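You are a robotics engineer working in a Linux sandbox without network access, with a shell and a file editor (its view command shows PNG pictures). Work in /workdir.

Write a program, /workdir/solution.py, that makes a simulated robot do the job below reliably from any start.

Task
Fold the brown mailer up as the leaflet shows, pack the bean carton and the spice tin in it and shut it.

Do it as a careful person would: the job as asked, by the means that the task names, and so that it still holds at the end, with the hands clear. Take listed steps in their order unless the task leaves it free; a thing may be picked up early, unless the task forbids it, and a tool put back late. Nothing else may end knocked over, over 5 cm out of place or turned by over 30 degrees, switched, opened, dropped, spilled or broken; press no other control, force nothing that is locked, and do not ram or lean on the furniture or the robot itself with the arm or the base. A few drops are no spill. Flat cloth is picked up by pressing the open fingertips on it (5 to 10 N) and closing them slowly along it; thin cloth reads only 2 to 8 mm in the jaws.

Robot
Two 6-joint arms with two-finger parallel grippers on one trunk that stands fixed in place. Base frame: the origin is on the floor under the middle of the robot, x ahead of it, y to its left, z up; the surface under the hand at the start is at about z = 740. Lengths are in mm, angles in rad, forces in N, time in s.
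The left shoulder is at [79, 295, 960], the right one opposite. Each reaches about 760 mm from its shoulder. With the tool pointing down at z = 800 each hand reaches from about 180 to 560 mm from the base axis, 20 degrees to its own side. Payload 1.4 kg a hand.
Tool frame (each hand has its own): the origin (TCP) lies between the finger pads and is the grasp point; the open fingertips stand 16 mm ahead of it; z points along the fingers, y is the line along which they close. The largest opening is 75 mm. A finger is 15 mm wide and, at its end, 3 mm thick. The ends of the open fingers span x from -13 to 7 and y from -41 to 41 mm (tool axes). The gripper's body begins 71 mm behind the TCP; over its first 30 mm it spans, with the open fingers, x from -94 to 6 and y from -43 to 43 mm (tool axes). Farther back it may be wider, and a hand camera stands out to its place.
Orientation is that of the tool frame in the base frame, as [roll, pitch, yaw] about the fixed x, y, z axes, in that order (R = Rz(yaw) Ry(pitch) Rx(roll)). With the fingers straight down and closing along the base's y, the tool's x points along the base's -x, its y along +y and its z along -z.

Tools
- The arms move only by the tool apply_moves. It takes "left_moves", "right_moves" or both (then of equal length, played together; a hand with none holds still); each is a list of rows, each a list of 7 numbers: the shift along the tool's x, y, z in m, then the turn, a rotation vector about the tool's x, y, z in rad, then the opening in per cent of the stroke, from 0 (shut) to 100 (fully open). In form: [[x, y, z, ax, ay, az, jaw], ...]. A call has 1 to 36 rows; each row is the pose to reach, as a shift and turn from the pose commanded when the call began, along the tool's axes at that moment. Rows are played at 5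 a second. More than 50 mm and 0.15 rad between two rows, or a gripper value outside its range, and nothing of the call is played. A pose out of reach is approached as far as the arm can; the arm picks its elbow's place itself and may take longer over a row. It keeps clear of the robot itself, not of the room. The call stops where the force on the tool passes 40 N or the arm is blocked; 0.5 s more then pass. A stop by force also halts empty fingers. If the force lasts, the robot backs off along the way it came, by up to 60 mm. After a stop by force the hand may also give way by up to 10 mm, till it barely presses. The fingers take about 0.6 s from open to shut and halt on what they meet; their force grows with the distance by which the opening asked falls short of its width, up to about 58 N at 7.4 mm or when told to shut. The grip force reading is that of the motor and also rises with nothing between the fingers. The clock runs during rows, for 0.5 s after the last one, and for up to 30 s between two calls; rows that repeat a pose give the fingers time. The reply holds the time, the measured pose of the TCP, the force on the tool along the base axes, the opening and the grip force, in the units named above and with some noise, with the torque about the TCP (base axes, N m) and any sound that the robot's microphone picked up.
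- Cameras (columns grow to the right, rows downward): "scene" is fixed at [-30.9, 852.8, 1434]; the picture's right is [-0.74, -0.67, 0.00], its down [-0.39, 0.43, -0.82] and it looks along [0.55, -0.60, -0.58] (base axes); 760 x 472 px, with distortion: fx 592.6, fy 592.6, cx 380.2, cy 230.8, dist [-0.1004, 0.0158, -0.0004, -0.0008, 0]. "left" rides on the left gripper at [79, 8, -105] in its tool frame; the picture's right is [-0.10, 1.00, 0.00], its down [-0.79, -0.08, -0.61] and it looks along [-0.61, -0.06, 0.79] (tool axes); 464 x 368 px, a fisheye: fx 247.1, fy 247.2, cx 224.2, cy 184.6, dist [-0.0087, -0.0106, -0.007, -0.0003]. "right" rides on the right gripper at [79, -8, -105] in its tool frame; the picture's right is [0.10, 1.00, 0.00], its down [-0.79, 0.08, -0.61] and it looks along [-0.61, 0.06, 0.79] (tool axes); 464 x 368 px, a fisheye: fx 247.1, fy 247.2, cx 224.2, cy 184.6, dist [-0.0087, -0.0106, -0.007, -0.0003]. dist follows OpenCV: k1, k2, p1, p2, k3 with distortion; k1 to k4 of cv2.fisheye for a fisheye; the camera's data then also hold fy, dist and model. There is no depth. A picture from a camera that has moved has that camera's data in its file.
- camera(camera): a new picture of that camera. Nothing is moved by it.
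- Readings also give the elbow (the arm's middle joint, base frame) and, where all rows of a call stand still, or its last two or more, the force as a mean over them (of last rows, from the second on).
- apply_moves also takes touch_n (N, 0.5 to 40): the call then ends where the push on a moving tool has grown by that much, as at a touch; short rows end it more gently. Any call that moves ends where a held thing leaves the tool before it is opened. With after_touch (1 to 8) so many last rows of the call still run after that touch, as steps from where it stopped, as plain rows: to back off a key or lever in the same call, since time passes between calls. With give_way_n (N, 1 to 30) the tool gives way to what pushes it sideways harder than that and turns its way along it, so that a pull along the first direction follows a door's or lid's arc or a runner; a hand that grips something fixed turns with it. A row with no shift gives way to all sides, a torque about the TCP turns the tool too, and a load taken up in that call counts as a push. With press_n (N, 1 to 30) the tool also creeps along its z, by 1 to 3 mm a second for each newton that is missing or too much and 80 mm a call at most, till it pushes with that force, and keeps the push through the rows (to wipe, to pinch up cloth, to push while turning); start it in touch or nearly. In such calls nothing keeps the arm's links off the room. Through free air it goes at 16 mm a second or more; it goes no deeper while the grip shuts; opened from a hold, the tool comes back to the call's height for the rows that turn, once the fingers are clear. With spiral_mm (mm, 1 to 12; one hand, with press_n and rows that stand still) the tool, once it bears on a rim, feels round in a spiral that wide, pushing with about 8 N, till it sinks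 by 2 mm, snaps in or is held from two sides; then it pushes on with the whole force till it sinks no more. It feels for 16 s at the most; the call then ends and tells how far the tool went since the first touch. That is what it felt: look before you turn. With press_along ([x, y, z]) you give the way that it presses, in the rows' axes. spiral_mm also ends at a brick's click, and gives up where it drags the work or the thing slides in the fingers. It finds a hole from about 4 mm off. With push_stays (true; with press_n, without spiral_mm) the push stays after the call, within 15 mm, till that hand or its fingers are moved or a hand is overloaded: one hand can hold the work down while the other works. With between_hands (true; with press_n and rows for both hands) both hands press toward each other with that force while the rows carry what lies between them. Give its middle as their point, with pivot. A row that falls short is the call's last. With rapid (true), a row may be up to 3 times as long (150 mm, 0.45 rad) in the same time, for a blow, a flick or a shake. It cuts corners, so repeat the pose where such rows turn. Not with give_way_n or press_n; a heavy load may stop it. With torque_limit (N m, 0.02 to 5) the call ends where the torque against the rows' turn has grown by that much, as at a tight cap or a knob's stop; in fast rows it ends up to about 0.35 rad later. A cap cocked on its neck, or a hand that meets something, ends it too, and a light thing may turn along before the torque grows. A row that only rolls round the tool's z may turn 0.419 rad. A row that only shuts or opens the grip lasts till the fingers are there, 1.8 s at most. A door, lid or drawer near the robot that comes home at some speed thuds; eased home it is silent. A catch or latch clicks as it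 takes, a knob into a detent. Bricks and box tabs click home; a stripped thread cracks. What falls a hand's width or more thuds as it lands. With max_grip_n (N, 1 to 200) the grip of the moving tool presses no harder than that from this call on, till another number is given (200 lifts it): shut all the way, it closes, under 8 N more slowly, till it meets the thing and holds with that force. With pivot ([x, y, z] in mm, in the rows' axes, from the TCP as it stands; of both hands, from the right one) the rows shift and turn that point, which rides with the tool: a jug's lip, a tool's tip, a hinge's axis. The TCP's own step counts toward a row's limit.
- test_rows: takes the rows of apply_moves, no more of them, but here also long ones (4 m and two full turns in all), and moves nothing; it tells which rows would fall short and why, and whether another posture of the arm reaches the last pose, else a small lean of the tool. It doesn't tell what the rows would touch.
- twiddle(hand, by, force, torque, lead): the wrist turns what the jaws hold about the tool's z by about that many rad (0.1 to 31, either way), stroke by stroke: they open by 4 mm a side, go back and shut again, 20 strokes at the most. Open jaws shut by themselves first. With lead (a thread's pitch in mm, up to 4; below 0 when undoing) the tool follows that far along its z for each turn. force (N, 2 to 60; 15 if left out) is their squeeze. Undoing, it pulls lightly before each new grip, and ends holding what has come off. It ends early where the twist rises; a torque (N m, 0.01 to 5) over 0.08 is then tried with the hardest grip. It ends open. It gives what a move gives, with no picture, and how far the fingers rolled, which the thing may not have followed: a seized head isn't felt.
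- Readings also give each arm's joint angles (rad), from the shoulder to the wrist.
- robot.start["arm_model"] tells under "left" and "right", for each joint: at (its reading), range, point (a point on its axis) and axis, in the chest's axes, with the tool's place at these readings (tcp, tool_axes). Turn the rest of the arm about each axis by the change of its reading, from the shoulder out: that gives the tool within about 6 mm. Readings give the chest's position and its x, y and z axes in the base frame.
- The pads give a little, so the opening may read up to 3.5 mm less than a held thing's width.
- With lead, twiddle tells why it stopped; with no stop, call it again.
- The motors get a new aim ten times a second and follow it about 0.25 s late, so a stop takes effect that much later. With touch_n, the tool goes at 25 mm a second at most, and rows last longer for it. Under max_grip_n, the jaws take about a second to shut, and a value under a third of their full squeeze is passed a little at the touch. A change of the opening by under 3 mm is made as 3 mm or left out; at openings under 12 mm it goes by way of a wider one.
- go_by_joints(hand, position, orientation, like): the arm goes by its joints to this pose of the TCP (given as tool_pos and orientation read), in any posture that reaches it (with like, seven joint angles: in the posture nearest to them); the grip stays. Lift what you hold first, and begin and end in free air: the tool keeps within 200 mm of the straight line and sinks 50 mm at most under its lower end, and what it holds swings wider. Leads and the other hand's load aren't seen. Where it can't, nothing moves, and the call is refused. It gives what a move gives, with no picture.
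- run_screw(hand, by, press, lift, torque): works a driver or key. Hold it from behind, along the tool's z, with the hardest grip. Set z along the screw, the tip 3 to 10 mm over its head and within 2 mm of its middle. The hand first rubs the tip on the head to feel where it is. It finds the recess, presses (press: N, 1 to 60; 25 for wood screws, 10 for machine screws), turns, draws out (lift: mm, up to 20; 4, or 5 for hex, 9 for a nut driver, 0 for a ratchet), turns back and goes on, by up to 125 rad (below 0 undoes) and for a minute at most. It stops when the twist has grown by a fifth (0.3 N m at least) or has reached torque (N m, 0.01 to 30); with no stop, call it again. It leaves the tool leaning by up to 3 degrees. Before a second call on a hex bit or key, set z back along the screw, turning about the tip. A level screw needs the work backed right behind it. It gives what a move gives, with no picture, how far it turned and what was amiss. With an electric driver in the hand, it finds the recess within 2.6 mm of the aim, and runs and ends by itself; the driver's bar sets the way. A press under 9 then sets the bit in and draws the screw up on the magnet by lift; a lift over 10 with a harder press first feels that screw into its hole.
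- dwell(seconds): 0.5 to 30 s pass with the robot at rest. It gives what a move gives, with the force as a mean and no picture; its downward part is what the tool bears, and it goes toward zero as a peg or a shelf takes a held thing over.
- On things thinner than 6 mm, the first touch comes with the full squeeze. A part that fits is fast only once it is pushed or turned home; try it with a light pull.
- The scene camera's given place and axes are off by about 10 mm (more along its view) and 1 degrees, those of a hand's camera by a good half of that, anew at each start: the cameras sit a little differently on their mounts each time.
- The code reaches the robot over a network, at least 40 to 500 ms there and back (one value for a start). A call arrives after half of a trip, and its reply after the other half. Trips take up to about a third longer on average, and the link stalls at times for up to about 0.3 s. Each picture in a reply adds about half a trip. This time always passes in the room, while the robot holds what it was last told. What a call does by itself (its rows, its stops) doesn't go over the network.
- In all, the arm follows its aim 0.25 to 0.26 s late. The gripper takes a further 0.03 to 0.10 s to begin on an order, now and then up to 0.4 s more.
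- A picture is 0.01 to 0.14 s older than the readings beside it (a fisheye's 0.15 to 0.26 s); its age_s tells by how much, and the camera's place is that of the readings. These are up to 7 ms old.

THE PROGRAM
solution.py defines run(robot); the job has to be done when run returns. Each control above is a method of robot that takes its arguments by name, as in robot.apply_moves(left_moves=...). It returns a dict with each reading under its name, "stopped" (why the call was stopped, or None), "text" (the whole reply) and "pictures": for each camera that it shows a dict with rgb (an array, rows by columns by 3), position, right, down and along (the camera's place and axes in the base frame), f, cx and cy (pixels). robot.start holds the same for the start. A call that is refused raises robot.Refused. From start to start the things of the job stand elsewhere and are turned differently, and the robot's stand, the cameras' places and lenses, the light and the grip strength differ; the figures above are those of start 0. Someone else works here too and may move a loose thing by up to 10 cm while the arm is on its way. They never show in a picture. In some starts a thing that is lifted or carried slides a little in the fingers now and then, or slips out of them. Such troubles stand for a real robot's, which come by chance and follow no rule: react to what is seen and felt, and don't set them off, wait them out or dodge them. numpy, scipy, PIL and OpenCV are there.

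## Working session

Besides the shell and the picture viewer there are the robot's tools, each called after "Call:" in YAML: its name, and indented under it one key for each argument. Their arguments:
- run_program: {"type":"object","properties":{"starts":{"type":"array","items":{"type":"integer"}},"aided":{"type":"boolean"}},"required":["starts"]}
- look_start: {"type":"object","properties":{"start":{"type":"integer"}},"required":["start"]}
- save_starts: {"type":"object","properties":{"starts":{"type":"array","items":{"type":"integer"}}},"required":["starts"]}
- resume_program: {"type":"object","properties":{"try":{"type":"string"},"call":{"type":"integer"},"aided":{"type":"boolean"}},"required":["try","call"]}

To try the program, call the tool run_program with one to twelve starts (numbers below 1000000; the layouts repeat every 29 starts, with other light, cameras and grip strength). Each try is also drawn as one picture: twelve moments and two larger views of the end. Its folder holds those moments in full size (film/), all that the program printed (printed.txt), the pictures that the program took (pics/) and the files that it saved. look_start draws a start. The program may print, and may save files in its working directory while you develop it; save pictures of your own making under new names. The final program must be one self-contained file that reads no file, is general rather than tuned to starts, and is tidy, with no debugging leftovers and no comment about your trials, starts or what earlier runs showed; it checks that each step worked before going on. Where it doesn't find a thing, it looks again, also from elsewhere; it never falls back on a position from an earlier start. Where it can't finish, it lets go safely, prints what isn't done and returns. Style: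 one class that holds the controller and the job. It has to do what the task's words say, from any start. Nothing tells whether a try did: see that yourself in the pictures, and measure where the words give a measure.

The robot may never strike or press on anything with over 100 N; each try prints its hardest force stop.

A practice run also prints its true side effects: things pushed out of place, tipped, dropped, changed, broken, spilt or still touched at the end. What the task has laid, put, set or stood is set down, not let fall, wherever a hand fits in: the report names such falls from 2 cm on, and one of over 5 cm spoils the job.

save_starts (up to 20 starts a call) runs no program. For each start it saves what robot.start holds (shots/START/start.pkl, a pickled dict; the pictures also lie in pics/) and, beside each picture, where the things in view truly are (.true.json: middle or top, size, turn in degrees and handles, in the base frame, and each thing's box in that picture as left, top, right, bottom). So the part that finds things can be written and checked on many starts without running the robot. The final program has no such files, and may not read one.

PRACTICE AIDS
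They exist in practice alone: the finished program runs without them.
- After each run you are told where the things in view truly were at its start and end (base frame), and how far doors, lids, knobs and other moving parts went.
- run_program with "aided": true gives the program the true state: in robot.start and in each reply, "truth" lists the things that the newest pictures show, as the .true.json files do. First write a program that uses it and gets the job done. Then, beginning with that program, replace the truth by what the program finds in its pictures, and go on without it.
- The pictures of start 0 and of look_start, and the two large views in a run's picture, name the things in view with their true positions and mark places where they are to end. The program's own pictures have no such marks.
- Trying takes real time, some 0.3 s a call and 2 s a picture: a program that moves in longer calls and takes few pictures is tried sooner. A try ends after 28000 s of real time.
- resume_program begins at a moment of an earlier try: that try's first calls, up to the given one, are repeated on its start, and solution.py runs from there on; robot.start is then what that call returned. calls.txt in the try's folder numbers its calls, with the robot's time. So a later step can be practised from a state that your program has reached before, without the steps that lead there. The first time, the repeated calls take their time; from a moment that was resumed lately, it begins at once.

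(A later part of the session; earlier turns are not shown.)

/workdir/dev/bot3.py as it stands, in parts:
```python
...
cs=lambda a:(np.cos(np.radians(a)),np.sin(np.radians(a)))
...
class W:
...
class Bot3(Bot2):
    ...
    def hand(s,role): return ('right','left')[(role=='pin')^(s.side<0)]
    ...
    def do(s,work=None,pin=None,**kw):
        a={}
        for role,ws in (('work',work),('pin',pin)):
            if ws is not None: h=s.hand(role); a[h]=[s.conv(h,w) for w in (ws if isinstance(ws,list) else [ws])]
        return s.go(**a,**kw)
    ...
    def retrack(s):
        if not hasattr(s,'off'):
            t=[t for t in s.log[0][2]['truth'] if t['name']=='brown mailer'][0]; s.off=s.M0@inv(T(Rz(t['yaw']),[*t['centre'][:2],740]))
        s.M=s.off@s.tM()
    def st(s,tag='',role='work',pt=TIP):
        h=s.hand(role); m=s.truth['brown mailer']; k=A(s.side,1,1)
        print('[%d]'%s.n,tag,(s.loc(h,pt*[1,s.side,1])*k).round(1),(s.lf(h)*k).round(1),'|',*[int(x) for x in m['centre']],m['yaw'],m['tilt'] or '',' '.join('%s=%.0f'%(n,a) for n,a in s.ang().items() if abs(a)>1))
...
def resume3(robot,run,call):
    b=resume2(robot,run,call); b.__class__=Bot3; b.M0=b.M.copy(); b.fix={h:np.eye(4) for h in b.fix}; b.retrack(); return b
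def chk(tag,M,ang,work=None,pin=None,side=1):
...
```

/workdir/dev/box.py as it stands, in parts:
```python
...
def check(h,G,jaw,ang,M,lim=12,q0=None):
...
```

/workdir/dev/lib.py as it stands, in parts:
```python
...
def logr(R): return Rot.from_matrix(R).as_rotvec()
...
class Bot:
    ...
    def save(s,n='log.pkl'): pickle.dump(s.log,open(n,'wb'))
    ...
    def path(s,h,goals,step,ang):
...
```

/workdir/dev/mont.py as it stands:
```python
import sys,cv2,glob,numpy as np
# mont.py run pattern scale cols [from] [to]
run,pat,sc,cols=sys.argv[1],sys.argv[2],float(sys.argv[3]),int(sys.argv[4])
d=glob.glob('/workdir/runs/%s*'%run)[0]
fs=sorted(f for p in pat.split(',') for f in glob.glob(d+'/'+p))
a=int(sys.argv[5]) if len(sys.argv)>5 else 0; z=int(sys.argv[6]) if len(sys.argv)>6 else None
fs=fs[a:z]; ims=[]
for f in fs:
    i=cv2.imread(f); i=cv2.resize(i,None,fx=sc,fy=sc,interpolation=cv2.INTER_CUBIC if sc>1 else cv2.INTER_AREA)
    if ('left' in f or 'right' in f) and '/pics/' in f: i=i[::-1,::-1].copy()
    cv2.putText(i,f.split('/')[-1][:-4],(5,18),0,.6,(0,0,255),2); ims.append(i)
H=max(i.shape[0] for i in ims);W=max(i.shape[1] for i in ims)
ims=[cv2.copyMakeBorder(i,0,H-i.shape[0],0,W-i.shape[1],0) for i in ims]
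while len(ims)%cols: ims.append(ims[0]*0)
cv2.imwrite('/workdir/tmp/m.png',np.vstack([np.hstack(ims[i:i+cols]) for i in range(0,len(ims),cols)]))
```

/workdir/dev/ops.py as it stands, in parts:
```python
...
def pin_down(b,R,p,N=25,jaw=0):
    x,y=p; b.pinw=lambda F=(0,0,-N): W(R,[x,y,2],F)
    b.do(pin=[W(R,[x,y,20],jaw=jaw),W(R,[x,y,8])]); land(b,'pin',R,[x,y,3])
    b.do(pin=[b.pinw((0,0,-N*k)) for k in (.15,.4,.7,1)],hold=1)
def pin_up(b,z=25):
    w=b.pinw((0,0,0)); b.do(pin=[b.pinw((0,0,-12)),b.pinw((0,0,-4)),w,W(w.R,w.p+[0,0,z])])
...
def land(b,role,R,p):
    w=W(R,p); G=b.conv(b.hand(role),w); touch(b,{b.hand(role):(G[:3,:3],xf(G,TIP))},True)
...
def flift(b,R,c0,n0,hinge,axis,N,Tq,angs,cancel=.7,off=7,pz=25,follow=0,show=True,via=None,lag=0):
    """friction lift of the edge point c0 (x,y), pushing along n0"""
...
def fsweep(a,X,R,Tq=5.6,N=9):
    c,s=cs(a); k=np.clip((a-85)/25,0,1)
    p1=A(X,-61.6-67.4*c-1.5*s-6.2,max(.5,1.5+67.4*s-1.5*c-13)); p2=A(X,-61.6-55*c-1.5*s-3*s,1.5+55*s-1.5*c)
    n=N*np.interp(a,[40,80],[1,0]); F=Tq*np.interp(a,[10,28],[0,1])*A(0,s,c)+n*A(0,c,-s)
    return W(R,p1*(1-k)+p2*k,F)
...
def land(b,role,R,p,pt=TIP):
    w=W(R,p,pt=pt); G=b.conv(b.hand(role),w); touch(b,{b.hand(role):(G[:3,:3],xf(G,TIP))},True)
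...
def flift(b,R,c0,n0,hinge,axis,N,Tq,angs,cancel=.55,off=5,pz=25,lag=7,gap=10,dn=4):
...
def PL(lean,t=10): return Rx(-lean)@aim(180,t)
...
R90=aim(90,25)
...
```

Call:
resume_program:
  try: "069_start12"
  call: 103
  aided: true

```text
start 12: the program ran to its end; ended at 221 s after 30 calls; force stops 0; side effects: sampler is still touched; picture: runs/070_start12/film.png
truly, at the start (base frame, mm): brown mailer middle [376.0, -12.0, 741.0], turned -94.0 degrees; bean carton middle [499.0, 350.0, 751.0], turned -21.0 degrees; brown mailer inside top [380.0, -13.0, 743.0], turned -94.0 degrees; spice tin middle [559.0, -252.0, 749.0], turned -167.0 degrees; brown mailer right inner wall middle [361.0, -223.0, 741.0], turned to 0.0 degrees (shut 90.0, open 0.0); brown mailer right wall top middle [364.0, -187.0, 741.0], turned to 0.0 degrees (shut 90.0, open 0.0); brown mailer right outer wall middle [367.0, -149.0, 741.0], turned to 0.0 degrees (shut 90.0, open 0.0); brown mailer right front ear middle [273.0, -133.0, 741.0], turned to -0.0 degrees (shut 90.0, open 0.0); brown mailer left inner wall middle [391.0, 199.0, 741.0], turned to 0.0 degrees (shut 90.0, open 0.0); brown mailer right back ear middle [461.0, -146.0, 741.0], turned to 0.0 degrees (shut 90.0, open 0.0); brown mailer left wall top middle [388.0, 162.0, 741.0], turned to 0.0 degrees (shut 90.0, open 0.0); brown mailer left front ear middle [291.0, 122.0, 741.0], turned to -0.0 degrees (shut 90.0, open 0.0)
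truly, at the end (base frame, mm): brown mailer middle [426.0, -24.0, 741.0], turned -95.0 degrees; bean carton middle [499.0, 350.0, 751.0], turned -21.0 degrees; brown mailer inside top [430.0, -24.0, 743.0], turned -95.0 degrees; spice tin middle [559.0, -252.0, 749.0], turned -167.0 degrees; brown mailer right inner wall middle [417.0, -141.0, 814.0], turned to 69.3 degrees (shut 90.0, open 0.0); brown mailer left outer wall middle [437.0, 113.0, 742.0], turned to 0.0 degrees (shut 90.0, open 0.0); brown mailer right wall top middle [414.0, -171.0, 797.0], turned to 37.3 degrees (shut 90.0, open 0.0); brown mailer front wall middle [360.0, -19.0, 775.0], turned to 81.6 degrees (shut 90.0, open 0.0); brown mailer right front ear middle [379.0, -125.0, 778.0], turned to 79.8 degrees (shut 90.0, open 0.0); brown mailer left front ear middle [362.0, 108.0, 773.0], turned to -18.6 degrees (shut 90.0, open 0.0); brown mailer right outer wall middle [416.0, -149.0, 768.0], turned to 49.6 degrees (shut 90.0, open 0.0); brown mailer left wall top middle [440.0, 150.0, 742.0], turned to -0.0 degrees (shut 90.0, open 0.0); brown mailer back wall middle [522.0, -32.0, 741.0], turned to 0.0 degrees (shut 90.0, open 0.0); brown mailer left back ear middle [530.0, 96.0, 742.0], turned to 0.0 degrees (shut 90.0, open 0.0); brown mailer left inner wall middle [443.0, 187.0, 742.0], turned to -0.0 degrees (shut 90.0, open 0.0); brown mailer right back ear middle [510.0, -159.0, 742.0], turned to 0.1 degrees (shut 90.0, open 0.0)
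truly, parts that move: brown mailer right inner wall turns from 90 (shut) to 0 (open) degrees: 0 at the start, -1.4 to 122.9 on the way, 69.3 at the end; brown mailer right wall top turns from 90 (shut) to 0 (open) degrees: 0 at the start, 0 to 69.1 on the way, 37.3 at the end; brown mailer right outer wall turns from 90 (shut) to 0 (open) degrees: 0 at the start, 0 to 91.2 on the way, 49.6 at the end; brown mailer right front ear turns from 90 (shut) to 0 (open) degrees: -0 at the start, -18.6 to 147.2 on the way, 79.8 at the end; brown mailer left inner wall turns from 90 (shut) to 0 (open) degrees: 0 at the start, 0 to 0 on the way, -0 at the end; brown mailer right back ear turns from 90 (shut) to 0 (open) degrees: 0 at the start, 0 to 0.1 on the way, 0.1 at the end; brown mailer left wall top turns from 90 (shut) to 0 (open) degrees: 0 at the start, 0 to 0 on the way, -0 at the end; brown mailer left front ear turns from 90 (shut) to 0 (open) degrees: -0 at the start, -18.6 to -0 on the way, -18.6 at the end
   touch right 3.0 gap 0.9/1.4 f 1.9/9.5 fix 2.9
[111] load [241.8  -9.4  -0.4] [ 8.1 -2.8  6. ] | 426 -24 741 -95.0  fearR=77 fearL=-19 front=78
[112] lift [193.   -7.   87.5] [ 2.1  0.8 -1.9] | 426 -24 741 -95.0  innerR=15 topR=40 outerR=17 fearR=77 fearL=-19 front=78
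[113] free [252.4  -8.4  92.9] [-1.1  1.2 -0.3] | 426 -24 741 -95.0  innerR=-1 topR=14 fearR=77 fearL=-19 front=78
[114] under [221.6  -8.8   4. ] [ 1.  -0.6  1.3] | 426 -24 741 -95.0  topR=16 outerR=3 fearR=77 fearL=-19 front=78
[115] root 40 [194.1  -7.5  75.3] [ 2.   2.6 -3.1] | 426 -24 741 -95.0  innerR=7 topR=31 outerR=24 fearR=77 fearL=-19 front=78
[116] root 80 [123.  -11.3 110.4] [ 2.2  1.  -1.5] | 426 -24 741 -95.0  innerR=8 topR=32 outerR=62 fearR=81 fearL=-19 front=77
[117] root 92 [100.9 -12.4 112.4] [ 1.7 -0.6  0.1] | 426 -24 741 -95.0  innerR=8 topR=31 outerR=74 fearR=85 fearL=-19 front=77
[118] ridge 40 [ 67.6  -7.3 111.2] [ 1.7 -1.9  0.9] | 426 -24 741 -95.0  innerR=9 topR=34 outerR=89 fearR=89 fearL=-19 front=77
[119] ridge 85 [51.8 -7.9 77.2] [ 1.  -2.3  4.7] | 426 -24 741 -95.0  innerR=18 topR=66 outerR=91 fearR=101 fearL=-19 front=77
[120] open [87.8 -8.3 73.9] [-3.5  2.   2.1] | 426 -24 741 -95.0  innerR=26 topR=69 outerR=85 fearR=88 fearL=-19 front=77
[123] down 55 [ 84.7 -10.1  56.4] [0.3 0.6 4.6] | 426 -24 741 -95.0  innerR=66 topR=54 outerR=87 fearR=90 fearL=-19 front=78
[124] down 35 [83.  -9.  36.7] [-0.7 -0.5  3.8] | 426 -24 741 -95.0  innerR=86 topR=53 outerR=88 fearR=89 fearL=-19 front=78
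[125] down 20 [86.  -7.  23.7] [ 1.  -1.3 13. ] | 426 -24 741 -95.0  innerR=103 topR=49 outerR=89 fearR=89 fearL=-19 front=78
[126] shut 24 [88.7 -5.6 22. ] [-1.1 -1.5  5.4] | 426 -24 741 -95.0  innerR=111 topR=47 outerR=89 fearR=89 fearL=-19 front=79
28.5 12.4
[127] shut 14 [91.8 -5.7 21.4] [-1.4 -1.3  3.1] | 426 -24 741 -95.0  innerR=114 topR=50 outerR=90 fearR=90 fearL=-19 front=80
22.0 12.4
[128] shut 0 [97.2 -5.7 20.5] [-1.1  0.  -0.8] | 426 -24 741 -95.0  innerR=122 topR=56 outerR=90 fearR=90 fearL=-19 front=81
10.3 9.6
[131] free [ 96.8  -4.7 108.9] [ 0.1  0.6 -1. ] | 426 -24 741 -95.0  innerR=69 topR=37 outerR=50 fearR=80 fearL=-19 front=82
```

```bash
cd /workdir; ls runs/070_start12/pics | grep png; python dev/mont.py 070 'pics/*right.png' 1.0 3
```

```text
155_scene.png
156_right.png
164_right.png
167_scene.png
168_right.png
```

View /workdir/tmp/m.png

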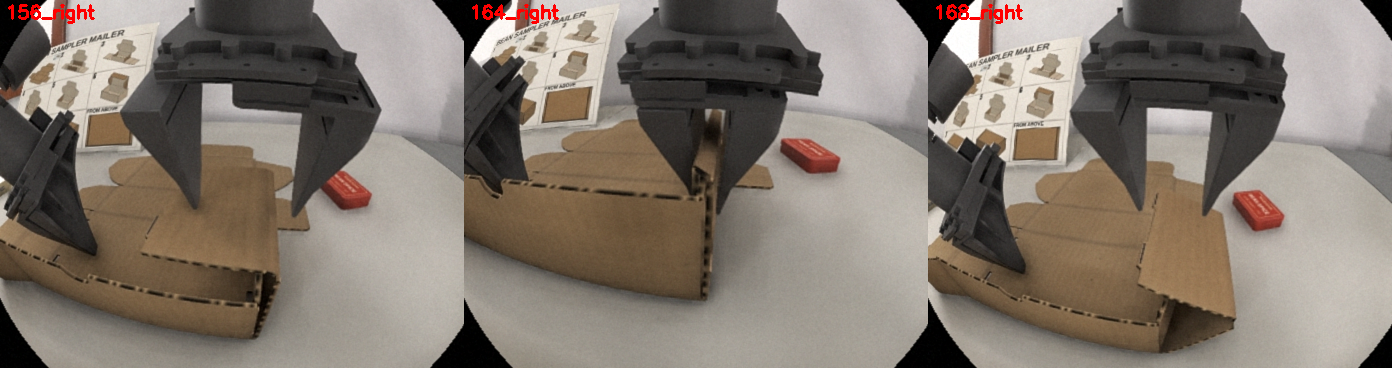

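```bash
cd /workdir; cat > solution.py <<'E'
import sys; sys.path.insert(0,'/workdir/dev')
from ops import *
def run(robot):
    b=resume3(robot,'070',128); b.fix['left'][2,3]=2.2; b.fix['right'][2,3]=2.9
    def g(): print('      ',b.last['right_finger_gap'],b.last['right_grip_force'])
    b.do(work=[W(R90,[100,-8,20],jaw=0)],hold=4,max_grip_n=16); b.st('hold'); g()
    b.do(work=[W(R90,[100,-8,20],jaw=22)],hold=3); b.do(work=[W(R90,[100,-8,42],jaw=22)],step=8); b.st('up'); g()
    b.do(work=[W(R90,[100,-8,42],jaw=0)],hold=7); b.st('regrip'); g()
    for z in (38,34,30,25,20,15):
        b.do(work=[W(R90,[100,-8,z],jaw=0)],step=2,hold=1); b.st('z %d'%z); g()
    b.pic('right')
    b.do(work=[W(R90,[100,-8,20],jaw=50)],hold=2,max_grip_n=200); b.do(work=[W(R90,[100,-8,110])]); b.st('free')
    b.pic('right')
    b.save()
E
```

```text
(no output)
```

Call:
resume_program:
  try: "070_start12"
  call: 128
  aided: true

```text
start 12: the program ran to its end; ended at 239 s after 14 calls; force stops 0; side effects: sampler is still touched; picture: runs/071_start12/film.png
truly, at the start (base frame, mm): brown mailer middle [376.0, -12.0, 741.0], turned -94.0 degrees; bean carton middle [499.0, 350.0, 751.0], turned -21.0 degrees; brown mailer inside top [380.0, -13.0, 743.0], turned -94.0 degrees; spice tin middle [559.0, -252.0, 749.0], turned -167.0 degrees; brown mailer right inner wall middle [361.0, -223.0, 741.0], turned to 0.0 degrees (shut 90.0, open 0.0); brown mailer right wall top middle [364.0, -187.0, 741.0], turned to 0.0 degrees (shut 90.0, open 0.0); brown mailer right outer wall middle [367.0, -149.0, 741.0], turned to 0.0 degrees (shut 90.0, open 0.0); brown mailer right front ear middle [273.0, -133.0, 741.0], turned to -0.0 degrees (shut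 90.0, open 0.0); brown mailer left inner wall middle [391.0, 199.0, 741.0], turned to 0.0 degrees (shut 90.0, open 0.0); brown mailer right back ear middle [461.0, -146.0, 741.0], turned to 0.0 degrees (shut 90.0, open 0.0); brown mailer left wall top middle [388.0, 162.0, 741.0], turned to 0.0 degrees (shut 90.0, open 0.0); brown mailer left front ear middle [291.0, 122.0, 741.0], turned to -0.0 degrees (shut 90.0, open 0.0)
truly, at the end (base frame, mm): brown mailer middle [426.0, -24.0, 741.0], turned -95.0 degrees; bean carton middle [499.0, 350.0, 751.0], turned -21.0 degrees; brown mailer inside top [430.0, -24.0, 743.0], turned -95.0 degrees; spice tin middle [559.0, -252.0, 749.0], turned -167.0 degrees; brown mailer right inner wall middle [417.0, -139.0, 812.0], turned to 71.9 degrees (shut 90.0, open 0.0); brown mailer left outer wall middle [437.0, 113.0, 742.0], turned to 0.0 degrees (shut 90.0, open 0.0); brown mailer right wall top middle [414.0, -171.0, 797.0], turned to 37.3 degrees (shut 90.0, open 0.0); brown mailer front wall middle [360.0, -19.0, 775.0], turned to 82.4 degrees (shut 90.0, open 0.0); brown mailer right front ear middle [379.0, -125.0, 778.0], turned to 80.7 degrees (shut 90.0, open 0.0); brown mailer left front ear middle [362.0, 108.0, 773.0], turned to -18.6 degrees (shut 90.0, open 0.0); brown mailer right outer wall middle [416.0, -149.0, 768.0], turned to 50.1 degrees (shut 90.0, open 0.0); brown mailer left wall top middle [440.0, 150.0, 742.0], turned to -0.0 degrees (shut 90.0, open 0.0); brown mailer back wall middle [522.0, -32.0, 741.0], turned to 0.0 degrees (shut 90.0, open 0.0); brown mailer left back ear middle [530.0, 95.0, 742.0], turned to 0.0 degrees (shut 90.0, open 0.0); brown mailer left inner wall middle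 [443.0, 187.0, 742.0], turned to -0.0 degrees (shut 90.0, open 0.0); brown mailer right back ear middle [510.0, -159.0, 742.0], turned to 0.1 degrees (shut 90.0, open 0.0)
truly, parts that move: brown mailer right inner wall turns from 90 (shut) to 0 (open) degrees: 0 at the start, -1.4 to 122.7 on the way, 71.9 at the end; brown mailer right wall top turns from 90 (shut) to 0 (open) degrees: 0 at the start, 0 to 69.1 on the way, 37.3 at the end; brown mailer right outer wall turns from 90 (shut) to 0 (open) degrees: 0 at the start, 0 to 91.2 on the way, 50.1 at the end; brown mailer right front ear turns from 90 (shut) to 0 (open) degrees: -0 at the start, -0 to 101.3 on the way, 80.7 at the end; brown mailer left inner wall turns from 90 (shut) to 0 (open) degrees: 0 at the start, 0 to 0 on the way, -0 at the end; brown mailer right back ear turns from 90 (shut) to 0 (open) degrees: 0 at the start, 0 to 0.1 on the way, 0.1 at the end; brown mailer left wall top turns from 90 (shut) to 0 (open) degrees: 0 at the start, 0 to 0 on the way, -0 at the end; brown mailer left front ear turns from 90 (shut) to 0 (open) degrees: -0 at the start, -18.6 to -0 on the way, -18.6 at the end
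[129] hold [97.7 -5.8 20.4] [-0.7 -0.1 -1.8] | 426 -24 741 -95.0  innerR=123 topR=57 outerR=90 fearR=90 fearL=-19 front=82
       8.4 24.5
[131] up [94.1 -5.4 40.9] [-2.2 -0.1 -2. ] | 426 -24 741 -95.0  innerR=114 topR=52 outerR=90 fearR=90 fearL=-19 front=82
       16.7 1.1
[132] regrip [96.4 -6.1 41.3] [-0.8  1.4  0.1] | 426 -24 741 -95.0  innerR=121 topR=58 outerR=90 fearR=90 fearL=-19 front=82
       8.7 10.7
[133] z 38 [97.5 -5.8 40. ] [-0.9  1.3  6.6] | 426 -24 741 -95.0  innerR=120 topR=59 outerR=90 fearR=90 fearL=-19 front=82
       8.7 10.5
[134] z 34 [98.  -6.  39.4] [ 0.8 -2.8  9.4] | 426 -24 741 -95.0  innerR=120 topR=60 outerR=90 fearR=90 fearL=-19 front=82
       8.7 10.6
[135] z 30 [98.  -5.7 37. ] [ 1.1 -3.6 15.4] | 426 -24 741 -95.0  innerR=119 topR=60 outerR=90 fearR=90 fearL=-19 front=82
       8.7 11.8
[136] z 25 [98.3 -4.7 31.9] [ 0.3 -3.6 15.3] | 426 -24 741 -95.0  innerR=119 topR=61 outerR=90 fearR=90 fearL=-19 front=82
       9.1 11.9
[137] z 20 [98.2 -3.4 26.9] [ 0.5 -3.5 16.1] | 426 -24 741 -95.0  innerR=118 topR=61 outerR=90 fearR=90 fearL=-19 front=82
       9.1 11.9
[138] z 15 [98.2 -2.6 22.4] [ 1.6 -3.6 15.7] | 426 -24 741 -95.0  innerR=118 topR=62 outerR=90 fearR=90 fearL=-19 front=82
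       9.1 11.6
[141] free [ 95.9  -4.4 108.8] [-0.1 -0.1 -2. ] | 426 -24 741 -95.0  innerR=72 topR=37 outerR=50 fearR=81 fearL=-19 front=82
```

```bash
cd /workdir; cat > solution.py <<'E'
import sys; sys.path.insert(0,'/workdir/dev')
from ops import *
def run(robot):
    b=resume3(robot,'070',128); b.fix['left'][2,3]=2.2; b.fix['right'][2,3]=2.9
    def g(): print('      ',b.last['right_finger_gap'],b.last['right_grip_force'])
    R=aim(90,46)
    b.do(work=[W(R90,[100,-8,20],jaw=22)],hold=3); b.do(work=[W(R,[100,28,24],jaw=22)],step=8); b.st('tilt'); g()
    b.do(work=[W(R,[100,28,24],jaw=12)],hold=5); b.st('regrip'); g()
    for z in (18,13,9,5,1,-3,-7):
        b.do(work=[W(R,[100,28,z],jaw=12)],step=2,hold=1); b.st('z %d'%z); g()
        if b.lf('right')[2]>30: break
    b.pic('right'); b.pic('left')
    b.do(work=[W(R,[100,28,15],jaw=12)]); b.do(work=[W(R,[100,28,15],jaw=50)],hold=2,max_grip_n=200); b.do(work=[W(R90,[100,-8,110])]); b.st('free')
    b.pic('right')
    b.save()
E
```

```text
(no output)
```

Call:
resume_program:
  try: "070_start12"
  call: 128
  aided: true

```text
start 12: the program ran to its end; ended at 236 s after 13 calls; force stops 0; side effects: sampler is still touched; picture: runs/072_start12/film.png
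truly, at the start (base frame, mm): brown mailer middle [376.0, -12.0, 741.0], turned -94.0 degrees; bean carton middle [499.0, 350.0, 751.0], turned -21.0 degrees; brown mailer inside top [380.0, -13.0, 743.0], turned -94.0 degrees; spice tin middle [559.0, -252.0, 749.0], turned -167.0 degrees; brown mailer right inner wall middle [361.0, -223.0, 741.0], turned to 0.0 degrees (shut 90.0, open 0.0); brown mailer right wall top middle [364.0, -187.0, 741.0], turned to 0.0 degrees (shut 90.0, open 0.0); brown mailer right outer wall middle [367.0, -149.0, 741.0], turned to 0.0 degrees (shut 90.0, open 0.0); brown mailer right front ear middle [273.0, -133.0, 741.0], turned to -0.0 degrees (shut 90.0, open 0.0); brown mailer left inner wall middle [391.0, 199.0, 741.0], turned to 0.0 degrees (shut 90.0, open 0.0); brown mailer right back ear middle [461.0, -146.0, 741.0], turned to 0.0 degrees (shut 90.0, open 0.0); brown mailer left wall top middle [388.0, 162.0, 741.0], turned to 0.0 degrees (shut 90.0, open 0.0); brown mailer left front ear middle [291.0, 122.0, 741.0], turned to -0.0 degrees (shut 90.0, open 0.0)
truly, at the end (base frame, mm): brown mailer middle [429.0, -24.0, 741.0], turned -93.0 degrees; bean carton middle [499.0, 350.0, 751.0], turned -21.0 degrees; brown mailer inside top [433.0, -24.0, 743.0], turned -93.0 degrees; spice tin middle [559.0, -252.0, 749.0], turned -167.0 degrees; brown mailer right wall top middle [423.0, -124.0, 810.0], turned to 87.7 degrees (shut 90.0, open 0.0); brown mailer left outer wall middle [436.0, 114.0, 742.0], turned to 0.0 degrees (shut 90.0, open 0.0); brown mailer front wall middle [366.0, -20.0, 775.0], turned to 87.3 degrees (shut 90.0, open 0.0); brown mailer right inner wall middle [424.0, -120.0, 776.0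], turned to 91.7 degrees (shut 90.0, open 0.0); brown mailer right front ear middle [388.0, -122.0, 775.0], turned to 89.5 degrees (shut 90.0, open 0.0); brown mailer right outer wall middle [423.0, -127.0, 776.0], turned to 89.6 degrees (shut 90.0, open 0.0); brown mailer left front ear middle [364.0, 106.0, 774.0], turned to -18.6 degrees (shut 90.0, open 0.0); brown mailer left wall top middle [438.0, 151.0, 742.0], turned to -0.0 degrees (shut 90.0, open 0.0); brown mailer back wall middle [524.0, -29.0, 741.0], turned to 0.0 degrees (shut 90.0, open 0.0); brown mailer left back ear middle [530.0, 99.0, 742.0], turned to 0.0 degrees (shut 90.0, open 0.0); brown mailer left inner wall middle [440.0, 188.0, 742.0], turned to -0.0 degrees (shut 90.0, open 0.0); brown mailer right back ear middle [516.0, -156.0, 742.0], turned to 0.1 degrees (shut 90.0, open 0.0)
truly, parts that move: brown mailer right inner wall turns from 90 (shut) to 0 (open) degrees: 0 at the start, 0 to 122.1 on the way, 91.7 at the end; brown mailer right wall top turns from 90 (shut) to 0 (open) degrees: 0 at the start, 0 to 88.9 on the way, 87.7 at the end; brown mailer right outer wall turns from 90 (shut) to 0 (open) degrees: 0 at the start, 0 to 90.4 on the way, 89.6 at the end; brown mailer right front ear turns from 90 (shut) to 0 (open) degrees: -0 at the start, -0 to 90.1 on the way, 89.5 at the end; brown mailer left inner wall turns from 90 (shut) to 0 (open) degrees: 0 at the start, 0 to 0 on the way, -0 at the end; brown mailer right back ear turns from 90 (shut) to 0 (open) degrees: 0 at the start, 0 to 0.1 on the way, 0.1 at the end; brown mailer left wall top turns from 90 (shut) to 0 (open) degrees: 0 at the start, 0 to 0 on the way, -0 at the end; brown mailer left front ear turns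 from 90 (shut) to 0 (open) degrees: -0 at the start, -18.6 to -0 on the way, -18.6 at the end
[130] tilt [96.5 17.6 19.1] [-0.6 -1.   0.5] | 426 -24 741 -95.0  innerR=120 topR=54 outerR=90 fearR=90 fearL=-19 front=82
       16.7 0.2
[131] regrip [97.  26.  24.1] [-0.6 -1.1  0.5] | 426 -24 741 -95.0  innerR=121 topR=58 outerR=90 fearR=90 fearL=-19 front=82
       8.7 21.9
   ! work body-topR 4
   ! work body-innerR 4
[132] z 18 [97.3 28.7 20.3] [-0.9 -2.6  5. ] | 426 -24 741 -94.0  innerR=119 topR=59 outerR=90 fearR=90 fearL=-19 front=82
       9.9 1.8
   ! work body-fearR 4
   ! work body-outerR 3
   ! work body-topR -0
   ! work body-innerR 1
[133] z 13 [98.  28.9 19.1] [ 1.8 -9.3 20.4] | 426 -24 741 -94.0  innerR=116 topR=63 outerR=90 fearR=90 fearL=-19 front=82
       9.1 1.7
   ! work cam-front 6
   ! work body-fearR 0
   ! work body-outerR 2
   ! work body-topR 1
   ! work body-innerR 1
[134] z 9 [97.5 31.8 18.2] [  3.2 -14.3  27.2] | 427 -24 741 -94.0  innerR=109 topR=71 outerR=90 fearR=90 fearL=-19 front=83
       9.5 2.9
   ! work cam-front 3
   ! work body-fearR -1
   ! work cam-fearR 4
   ! work body-outerR 2
   ! work body-topR -1
   ! work body-innerR 2
  [135] ['heard: click, click']
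[135] z 5 [97.2 33.1 16.3] [  2.8 -14.2  31.1] | 428 -24 741 -93.0  innerR=99 topR=82 outerR=90 fearR=90 fearL=-19 front=84
       9.5 3.9
   ! work body-fearR 6
   ! work body-outerR 4
   ! work body-topR 4
   ! work body-innerR 4
   ! work body-outerR 5
   ! work body-topR 4
   ! work body-innerR 4
[140] free [ 95.9   3.7 109.5] [-0.7  0.4 -1. ] | 429 -24 741 -93.0  innerR=97 topR=88 outerR=90 fearR=90 fearL=-19 front=87
```

```bash
cd /workdir; cat >> dev/ops.py <<'E'
def wallw(a,sg,r,lean,t=12,k=1,X=0,d=4.5,n=.3):
    """finger on the outer face of the back (sg=1) or front wall"""
    c,s=cs(a); T_=370/r*k
    return W(PL(sg*lean,t),[X,sg*(61.7+r*c+d*s),max(1,1.5+r*s-d*c)],T_*A(0,-sg*s,c)-T_*n*A(0,sg*c,s))
def wall_est(b,sg):
    p=b.loc(b.hand('work')); y,z=sg*p[1]-61.7,p[2]-1.5; r=np.hypot(y,z); return np.degrees(np.arctan2(z,y)-0*r)-np.degrees(np.arcsin(4/r)),r
E
cat > tmp/t.py <<'E'
import sys; sys.path.insert(0,'/workdir/dev')
from ops import *
for yaw in (-169,-180,-155):
  M=T(Rz(yaw),[377,-36,740]); print(yaw)
  ang=dict(back=85,lid=0)
  for Rp in (PL(0,35),PL(-10,40),PL(0,50),PL(-15,30)):
    P=W(Rp,[0,14,2]); chk('pin',M,ang,None,P,side=-1) if 0 else None
    print('  pin',BX.check('right',P.G,0,dict(ang,front=145),M))
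    for a,lean in ((0,0),(90,40),(145,48)):
        w=wallw(a,-1,60,lean,15); print('      ',a,BX.check('left',w.G,0,dict(ang,front=a),M),BX.gap(w.G,P.G,M))
E
python tmp/t.py
```

```text
-169
  pin tip-base -1 | fing-front 3 | body-back 10 | body-lid 9 | wrist-tuck 5
       0 tip-front -1 15
       90 tip-front 1 43
       145 tip-front 2 10
  pin tip-base -1 | fing-front -1 | cam-fearR 9
       0 tip-front -1 9
       90 tip-front 1 22
       145 tip-front 2 -3
  pin tip-base -1 | fing-front -1 | body-back 8 | body-lid 9 | cam-fearR 8 | body-wingR 10 | wrist-wingR 8 | cam-outerR 4 | cam-topR 7 | cam-innerR 11 | cam-table 7
       0 tip-front -1 45
       90 tip-front 1 48
       145 tip-front 2 13
  pin tip-base -1 | fing-front -1
       0 tip-front -1 -22
       90 tip-front 1 2
       145 tip-front 2 -7
-180
  pin tip-base -1 | fing-front 3 | body-back 10 | body-lid 9 | wrist-tuck 4
       0 tip-front -1 26
       90 tip-front 1 42
       145 tip-front 2 10
  pin tip-base -1 | fing-front -1 | cam-fearR 9
       0 tip-front -1 2
       90 tip-front 1 10
       145 tip-front 2 -3
  pin tip-base -1 | fing-front -1 | body-back 8 | body-lid 9 | wrist-lid 9 | wrist-tuck 10 | cam-fearR 8 | body-wingR 10 | wrist-wingR 8 | cam-outerR 4 | cam-topR 7 | cam-innerR 11 | cam-table 7
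       0 tip-front -1 45
       90 tip-front 1 48
       145 tip-front 2 13
  pin tip-base -1 | fing-front -1
       0 tip-front -1 -27
       90 tip-front 1 -1
       145 tip-front 2 -7
-155
  pin tip-base -1 | fing-front 3 | body-back 10 | body-lid 9 | wrist-tuck 11
       0 tip-front -1 5
       90 tip-front 1 43
       145 tip-front 2 10
  pin tip-base -1 | fing-front -1 | cam-fearR 9
       0 tip-front -1 -6
       90 tip-front 1 27
       145 tip-front 2 -3
  pin tip-base -1 | fing-front -1 | body-back 8 | body-lid 9 | cam-fearR 8 | body-wingR 10 | cam-outerR 4 | cam-topR 7 | cam-innerR 11 | cam-table 7
       0 tip-front -1 37
       90 tip-front 1 48
       145 tip-front 2 13
  pin tip-base -1 | fing-front -1
       0 tip-front -1 -44
       90 tip-front 1 15
       145 tip-front 2 -7
```

```bash
cd /workdir; cat >> dev/ops.py <<'E'
def press_wall(b,sg,a0,target,lean,X=0,pz=20,t=12,r=58):
    a=a0
    for it in range(7):
        est,rr=wall_est(b,sg); f=b.lf(b.hand('work')); b.st('  cmd %.0f est %.0f r %.0f'%(a,est,rr))
        if est>target-1.5 or np.linalg.norm(f)>30: break
        a2=a+min(7,target-est+1); ws=[wallw(x,sg,r,lean(x),t,X=X,n=0) for x in np.linspace(a,a2,4)[1:]]; a=a2
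        b.do(work=ws,pin=b.pinw(-ws[-1].F*[.6,.6,0]-Z*pz),hold=1)
    ws=[wallw(x,sg,r,lean(x),t,k=np.interp(x,[95,150],[0,.8]),X=X,n=0) for x in np.arange(est,84,-10)]
    b.do(work=ws+[W(ws[-1].R,[X,sg*95,60])],pin=b.pinw((0,0,-15))); b.st('released')
def fsw(a,X,Tq=5.6,N=9):
    w=fsweep(a,X,None or np.eye(3),Tq,N); return W(PL(-np.interp(a,[20,90,145],[0,35,48]),15),w.p,w.F)
E
cat > solution.py <<'E'
import sys; sys.path.insert(0,'/workdir/dev')
from ops import *
def run(robot):
    b=resume3(robot,'061',112); b.fix['right'][2,3]=2.6; b.fix['left'][2,3]=1.3
    Rp=PL(-55); b.pinw=lambda F=(0,0,-20): W(Rp,[0,-36,2],F)
    press_wall(b,1,141,152,lambda a:np.interp(a,[70,150],[57,20]))
    b.do(work=[W(PL(50),[0,150,70])]); pin_up(b,20); b.do(pin=[W(Rp,[0,-140,40])]); b.st('free'); b.retrack(); b.save()
    b.pic('scene')
    Rq=PL(0,40); b.do(work=[W(PL(30,20),[100,200,160]),W(PL(10,30),[120,170,230])]); b.st('away')
    b.side=-1
E
cat > tmp/t.py <<'E'
import sys; sys.path.insert(0,'/workdir/dev')
from ops import *
M=T(Rz(-169),[377,-36,740]); ang=dict(back=85,lid=0)
for w in [W(PL(50),[0,150,70]),W(PL(30,20),[100,200,160]),W(PL(10,20),[120,170,260]),W(PL(0,10),[100,120,280]),W(PL(0,10),[80,17,280]),W(PL(0,30),[40,10,200]),W(PL(0,40),[20,12,90])]:
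    print(w.p,BX.check('right',w.G,0,ang,M))
E
python tmp/t.py
```

```text
[  0. 150.  70.] 
[100. 200. 160.] 
[120. 170. 260.] near-robot 158
[100. 120. 280.] J4 lim 8
[ 80.  17. 280.] J4 lim 5
[ 40.  10. 200.] 
[20. 12. 90.] 
```

```bash
cd /workdir; cat > tmp/t.py <<'E'
import sys; sys.path.insert(0,'/workdir/dev')
from ops import *
M=T(Rz(-169),[377,-36,740]); ang=dict(back=85,lid=0)
def path(ws,h='right'):
    for a,b_ in zip(ws,ws[1:]):
        for k in (0,.33,.67):
            G=T(a.G[:3,:3]@rv(k*logr(a.G[:3,:3].T@b_.G[:3,:3])),a.G[:3,3]*(1-k)+k*b_.G[:3,3]); print(xf(G,TIP).round(0),np.degrees(BX.K[h].ik(M@G)[0]).round(0),BX.check(h,G,0,ang,M))
path([W(PL(50),[0,150,70]),W(PL(30,30),[0,190,170]),W(PL(10,45),[0,170,280]),W(PL(0,45),[0,10,280]),W(PL(0,40),[20,12,150]),W(PL(0,40),[20,12,90])])
E
python tmp/t.py
```

```text
[  0. 150.  70.] [ -3.  41. 101.  40.  39. -10.] 
[ -0. 163. 103.] [ -4.  29. 108.  34.  45.  -5.] 
[ -0. 177. 137.] [ -4.  17. 114.  31.  51.  -1.] 
[  0. 190. 170.] [ -4.   7. 117.  29.  57.   1.] 
[ -0. 183. 206.] [  0.  -1. 117.  30.  64.   4.] 
[ -0. 177. 243.] [  5.  -8. 116.  32.  73.   6.] 
[  0. 170. 280.] [ 11. -13. 113.  34.  83.   7.] 
[ -0. 117. 280.] [ 24. -11. 111.  35.  95.  14.] 
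[  0.  63. 280.] [ 36.  -6. 106.  37. 105.  21.] 
[  0.  10. 280.] [ 46.   2.  98.  41. 114.  27.] 
[  7.  11. 237.] [ 46.   2. 107.  34. 113.  27.] 
[ 13.  11. 193.] [ 46.   3. 115.  26. 113.  28.] 
[ 20.  12. 150.] [ 46.   6. 121.  18. 112.  29.] 
[ 20.  12. 130.] [ 46.   8. 124.  14. 112.  29.] 
[ 20.  12. 110.] [ 46.  11. 126.   9. 112.  29.] 
```

```bash
cd /workdir; cat >> dev/ops.py <<'E'
Bot3.swap=False
Bot3.hand=lambda s,role: ('right','left')[(role=='pin')^(s.side<0)^s.swap]
E
cat > solution.py <<'E'
import sys; sys.path.insert(0,'/workdir/dev')
from ops import *
def run(robot):
    b=resume3(robot,'061',112); b.fix['right'][2,3]=2.6; b.fix['left'][2,3]=1.3
    Rp=PL(-55); b.pinw=lambda F=(0,0,-20): W(Rp,[0,-36,2],F)
    press_wall(b,1,141,152,lambda a:np.interp(a,[70,150],[57,20]))
    b.do(work=[W(PL(50),[0,150,70])]); pin_up(b,20); b.do(pin=[W(Rp,[0,-170,40])]); b.st('free'); b.retrack(); b.save()
    b.pic('scene')
    b.do(work=[W(PL(30,30),[0,190,170]),W(PL(10,45),[0,170,280]),W(PL(0,45),[0,0,280]),W(PL(0,40),[20,5,150]),W(PL(0,40),[20,14,50])]); b.st('over')
    b.swap=True; X=22
    pin_down(b,PL(0,40),(20,16),N=26); b.retrack(); b.save()
    b.do(work=W(PL(0,20),[X,-139,40]))
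    flift(b,PL(0,20),(X,-129),(0,1),(0,-61.6,0),(-1,0,0),15,5.5,30,pz=26,tries=5); b.save()
    a0=b.ang()['front']
    if a0<5: return
    w=fsw(a0,X); R=w.R; b.do(work=[W(R,w.p+[0,-10,1]),W(R,w.p+[0,2,0])],step=8,hold=1); b.st('in')
    for grp in (np.r_[a0,a0,np.arange(a0+6,50,6)],np.arange(52,91,7),np.arange(96,121,6),(127,134,134)):
        ws=[fsw(a,X) for a in grp]
        b.do(work=ws,pin=[b.pinw(-w.F*[.6,.6,0]-Z*np.interp(a,[60,120],[26,18])) for w,a in zip(ws,grp)]); b.st('%d'%grp[-1])
    press_wall(b,-1,136,149,lambda a:np.interp(a,[20,90,145],[0,35,48]),X=X,t=15,r=55)
    b.pic('scene'); b.save()
E
```

```text
(no output)
```

Call:
resume_program:
  try: "061_start12"
  call: 112
  aided: true

```text
start 12: the program crashed; ended at 240 s after 24 calls; force stops 1, the hardest at 40 N; side effects: sampler is still touched; picture: runs/073_start12/film.png
truly, at the start (base frame, mm): brown mailer middle [376.0, -12.0, 741.0], turned -94.0 degrees; bean carton middle [499.0, 350.0, 751.0], turned -21.0 degrees; brown mailer inside top [380.0, -13.0, 743.0], turned -94.0 degrees; spice tin middle [559.0, -252.0, 749.0], turned -167.0 degrees; brown mailer right inner wall middle [361.0, -223.0, 741.0], turned to 0.0 degrees (shut 90.0, open 0.0); brown mailer right wall top middle [364.0, -187.0, 741.0], turned to 0.0 degrees (shut 90.0, open 0.0); brown mailer right outer wall middle [367.0, -149.0, 741.0], turned to 0.0 degrees (shut 90.0, open 0.0); brown mailer right front ear middle [273.0, -133.0, 741.0], turned to -0.0 degrees (shut 90.0, open 0.0); brown mailer left inner wall middle [391.0, 199.0, 741.0], turned to 0.0 degrees (shut 90.0, open 0.0); brown mailer right back ear middle [461.0, -146.0, 741.0], turned to 0.0 degrees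 (shut 90.0, open 0.0); brown mailer left wall top middle [388.0, 162.0, 741.0], turned to 0.0 degrees (shut 90.0, open 0.0); brown mailer left front ear middle [291.0, 122.0, 741.0], turned to -0.0 degrees (shut 90.0, open 0.0)
truly, at the end (base frame, mm): brown mailer middle [380.0, -33.0, 741.0], turned -169.0 degrees; bean carton middle [499.0, 350.0, 751.0], turned -21.0 degrees; brown mailer inside top [381.0, -37.0, 743.0], turned -169.0 degrees; spice tin middle [397.0, -539.0, 749.0], turned 160.0 degrees; brown mailer front wall middle [362.0, 61.0, 742.0], turned to 0.2 degrees (shut 90.0, open 0.0); brown mailer back wall middle [393.0, -97.0, 776.0], turned to 84.3 degrees (shut 90.0, open 0.0); brown mailer right outer wall middle [245.0, -59.0, 742.0], turned to 0.0 degrees (shut 90.0, open 0.0); brown mailer right front ear middle [237.0, 35.0, 742.0], turned to 0.1 degrees (shut 90.0, open 0.0); brown mailer right back ear middle [272.0, -131.0, 773.0], turned to -23.1 degrees (shut 90.0, open 0.0); brown mailer lid middle [394.0, -104.0, 869.0], turned to 1.5 degrees (shut 90.0, open 0.0); brown mailer right wall top middle [209.0, -66.0, 742.0], turned to 0.0 degrees (shut 90.0, open 0.0); brown mailer right lid wing middle [279.0, -126.0, 870.0], turned to 0.4 degrees (shut 90.0, open 0.0); brown mailer left front ear middle [488.0, 84.0, 742.0], turned to 0.0 degrees (shut 90.0, open 0.0); brown mailer left back ear middle [518.0, -83.0, 773.0], turned to -23.1 degrees (shut 90.0, open 0.0); brown mailer left outer wall middle [515.0, -7.0, 742.0], turned to 0.0 degrees (shut 90.0, open 0.0); brown mailer right inner wall middle [173.0, -73.0, 742.0], turned to -0.0 degrees (shut 90.0, open 0.0)
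truly, parts that move: brown mailer right inner wall turns from 90 (shut) to 0 (open) degrees: 0 at the start, 0 to 0 on the way, -0 at the end; brown mailer right wall top turns from 90 (shut) to 0 (open) degrees: 0 at the start, 0 to 0 on the way, 0 at the end; brown mailer right outer wall turns from 90 (shut) to 0 (open) degrees: 0 at the start, 0 to 0 on the way, 0 at the end; brown mailer right front ear turns from 90 (shut) to 0 (open) degrees: -0 at the start, -0 to 0.1 on the way, 0.1 at the end; brown mailer left inner wall turns from 90 (shut) to 0 (open) degrees: 0 at the start, 0 to 0 on the way, 0 at the end; brown mailer right back ear turns from 90 (shut) to 0 (open) degrees: 0 at the start, -43 to 0 on the way, -23.1 at the end; brown mailer left wall top turns from 90 (shut) to 0 (open) degrees: 0 at the start, 0 to 0 on the way, -0 at the end; brown mailer left front ear turns from 90 (shut) to 0 (open) degrees: -0 at the start, -0 to -0 on the way, 0 at the end

[114]   cmd 155 est 143 r 50 [ 5.  19.6 28.7] [ 2.4  6.2 13.2] | 377 -33 741 -169.0  bearR=-13 bearL=-13 back=141
   ! pin wrist-tuck -5
  [115] ['the left forearm leant on something, up to 5 N']
[115]   cmd 162 est 148 r 51 [ 5.6 16.8 24.8] [ 1.7  8.  18.9] | 377 -33 741 -169.0  bearR=-26 bearL=-26 back=147 lid=-6 tuck=-2
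   ! pin wrist-tuck -5
[116]   cmd 167 est 152 r 51 [ 5.8 14.9 21.5] [ 1.7  9.7 20.5] | 377 -33 741 -169.0  bearR=-43 bearL=-43 back=151 lid=-11 tuck=-2
   ! pin wrist-tuck -6
  [117] ['the left forearm leant on something, up to 5 N']
[117] released [-3.3 97.  59. ] [ 1.8 -0.6  1.3] | 377 -33 741 -169.0  bearR=-23 bearL=-23 back=86 lid=2
[120] free [  0.2 151.7  69.4] [ 0.8 -1.5  0.8] | 377 -33 741 -169.0  bearR=-23 bearL=-23 back=86 lid=2
[122] over [24.4 18.7 48.2] [0.9 0.3 0.7] | 377 -33 741 -169.0  bearR=-23 bearL=-23 back=86 lid=2
   ! pin wrist-tuck 6
   touch right 1.0 gap 0.1/3.0 f 1.7/7.7 fix 0.0
   touch left 5.0 gap 0.8/3.1 f 1.8/14.4 fix 2.2
  [136] ['stopped in row 6 (right hand): the force on the tool passed its limit at 40 N (the readings are from after the']
Traceback (most recent call last):
  File "solution.py", line 13, in run
    flift(b,PL(0,20),(X,-129),(0,1),(0,-61.6,0),(-1,0,0),15,5.5,30,pz=26,tries=5); b.save()
    ~~~~~^^^^^^^^^^^^^^^^^^^^^^^^^^^^^^^^^^^^^^^^^^^^^^^^^^^^^^^^^^^^^^^^^^^^^^^^
  File "/workdir/dev/ops.py", line 157, in flift
    b.do(work=[W(R,c0+off*n0-Z,n0*N*k-Z*dn) for k in ks],pin=[b.pinw(-n0*N*k*cancel-Z*pz) for k in ks],hold=1); b.st('load')
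    ~~~~^^^^^^^^^^^^^^^^^^^^^^^^^^^^^^^^^^^^^^^^^^^^^^^^^^^^^^^^^^^^^^^^^^^^^^^^^^^^^^^^^^^^^^^^^^^^^^^^^^^^^^
  File "/workdir/dev/ops.py", line 193, in _cdo
    r=_do(s,work,pin,**kw)
  File "/workdir/dev/bot3.py", line 22, in do
    return s.go(**a,**kw)
           ~~~~^^^^^^^^^^
  File "/workdir/dev/bot2.py", line 22, in go
    return s.move(**a,**kw)
           ~~~~~~^^^^^^^^^^
  File "/workdir/dev/lib.py", line 131, in move
    if 'touch_n' not in kw: s.save(); raise RuntimeError(r['stopped'])
                                      ^^^^^^^^^^^^^^^^^^^^^^^^^^^^^^^^
RuntimeError: stopped in row 6 (right hand): the force on the tool passed its limit at 40 N (the readings are from after the stop); the commanded pose is now the measured one
```

```bash
cd /workdir; python - <<'E'
import sys; sys.path.insert(0,'/workdir/dev')
from ops import *
L=pickle.load(open('/workdir/runs/073_start12/log.pkl','rb'))
for i in range(122,len(L)):
    n,kw,r,c=L[i]
    print(i,n,*[(np.array(r[h+'_tool_pos'])-c[h][:3,3]).round(1).tolist()+r[h+'_wrist_force'] for h in ('right','left')])
E
cat >> dev/ops.py <<'E'
def pin_down(b,R,p,N=25,jaw=0):
    x,y=p; g=[1.]; h=b.hand('pin'); b.pinw=lambda F=(0,0,-N): W(R,[x,y,2],A(*F)*[1,1,g[0]])
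    b.do(pin=[W(R,[x,y,20],jaw=jaw),W(R,[x,y,8])]); land(b,'pin',R,[x,y,3])
    b.do(pin=[b.pinw((0,0,-N*k)) for k in (.15,.4,.6)],hold=1); f=b.lf(h)[2]
    g[0]=np.clip(.6*N/f,.4,1.5); b.do(pin=[b.pinw((0,0,-N*.8)),b.pinw()],hold=1); print('   pin',f,g,b.lf(h))
E
```

```text
122 apply_moves [-3.3, -5.0, -1.7, -0.8, -0.5, 0.7] [2.5, 1.2, -1.2, -0.3, 0.2, -1.9]
123 apply_moves [-2.1, -3.3, -0.2, -0.2, 0.6, 3.1] [2.5, 1.2, -1.2, 0.5, -0.5, -2.4]
124 apply_moves [0.0, -2.0, 0.1, 0.5, -0.1, 1.6] [2.5, 1.1, -1.2, 0.2, -0.1, -1.1]
125 apply_moves [0.7, -0.9, 1.1, -2.6, -2.7, 6.7] [2.5, 1.1, -1.1, 0.6, -0.5, -2.3]
126 apply_moves [2.1, 0.0, 2.9, -2.5, -2.4, 7.7] [2.4, 1.1, -1.1, -0.4, 0.3, -1.9]
127 apply_moves [40.2, 27.0, 23.6, 0.7, 0.8, 21.6] [2.4, 1.1, -1.1, -0.1, 0.3, -1.0]
128 apply_moves [40.2, 27.0, 23.7, 0.5, 1.8, 20.0] [2.8, -9.3, 1.8, -1.8, 0.8, 0.4]
129 apply_moves [40.1, 27.0, 23.6, 0.7, 0.6, 20.6] [-4.3, 2.1, 1.5, -0.6, 0.2, 0.8]
130 apply_moves [40.1, 27.0, 23.6, 0.7, 0.4, 21.1] [-2.0, -0.1, 0.9, -1.0, 1.2, 1.8]
131 apply_moves [40.1, 27.0, 23.7, 1.5, 0.3, 20.5] [-2.0, 0.7, 2.0, -0.2, 0.7, 1.8]
132 apply_moves [40.1, 27.0, 23.6, 1.2, 1.2, 21.5] [-2.4, 0.8, 1.2, -0.3, 0.9, 1.7]
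133 apply_moves [40.2, 27.0, 23.7, 1.7, 1.1, 20.7] [-2.6, 0.7, 1.9, -1.2, 0.0, 7.1]
134 apply_moves [40.2, 27.1, 23.6, 1.5, 1.9, 20.2] [-3.1, 0.3, 3.2, -4.3, 2.5, 14.4]
135 apply_moves [40.1, 27.1, 23.6, -0.6, -0.8, 22.1] [0.4, 0.7, 1.2, -1.8, 2.4, 1.3]
136 apply_moves [40.1, -3.1, 22.2, -2.4, -1.7, 7.6] [-0.6, -0.5, 0.2, -0.3, 0.7, 1.5]
```

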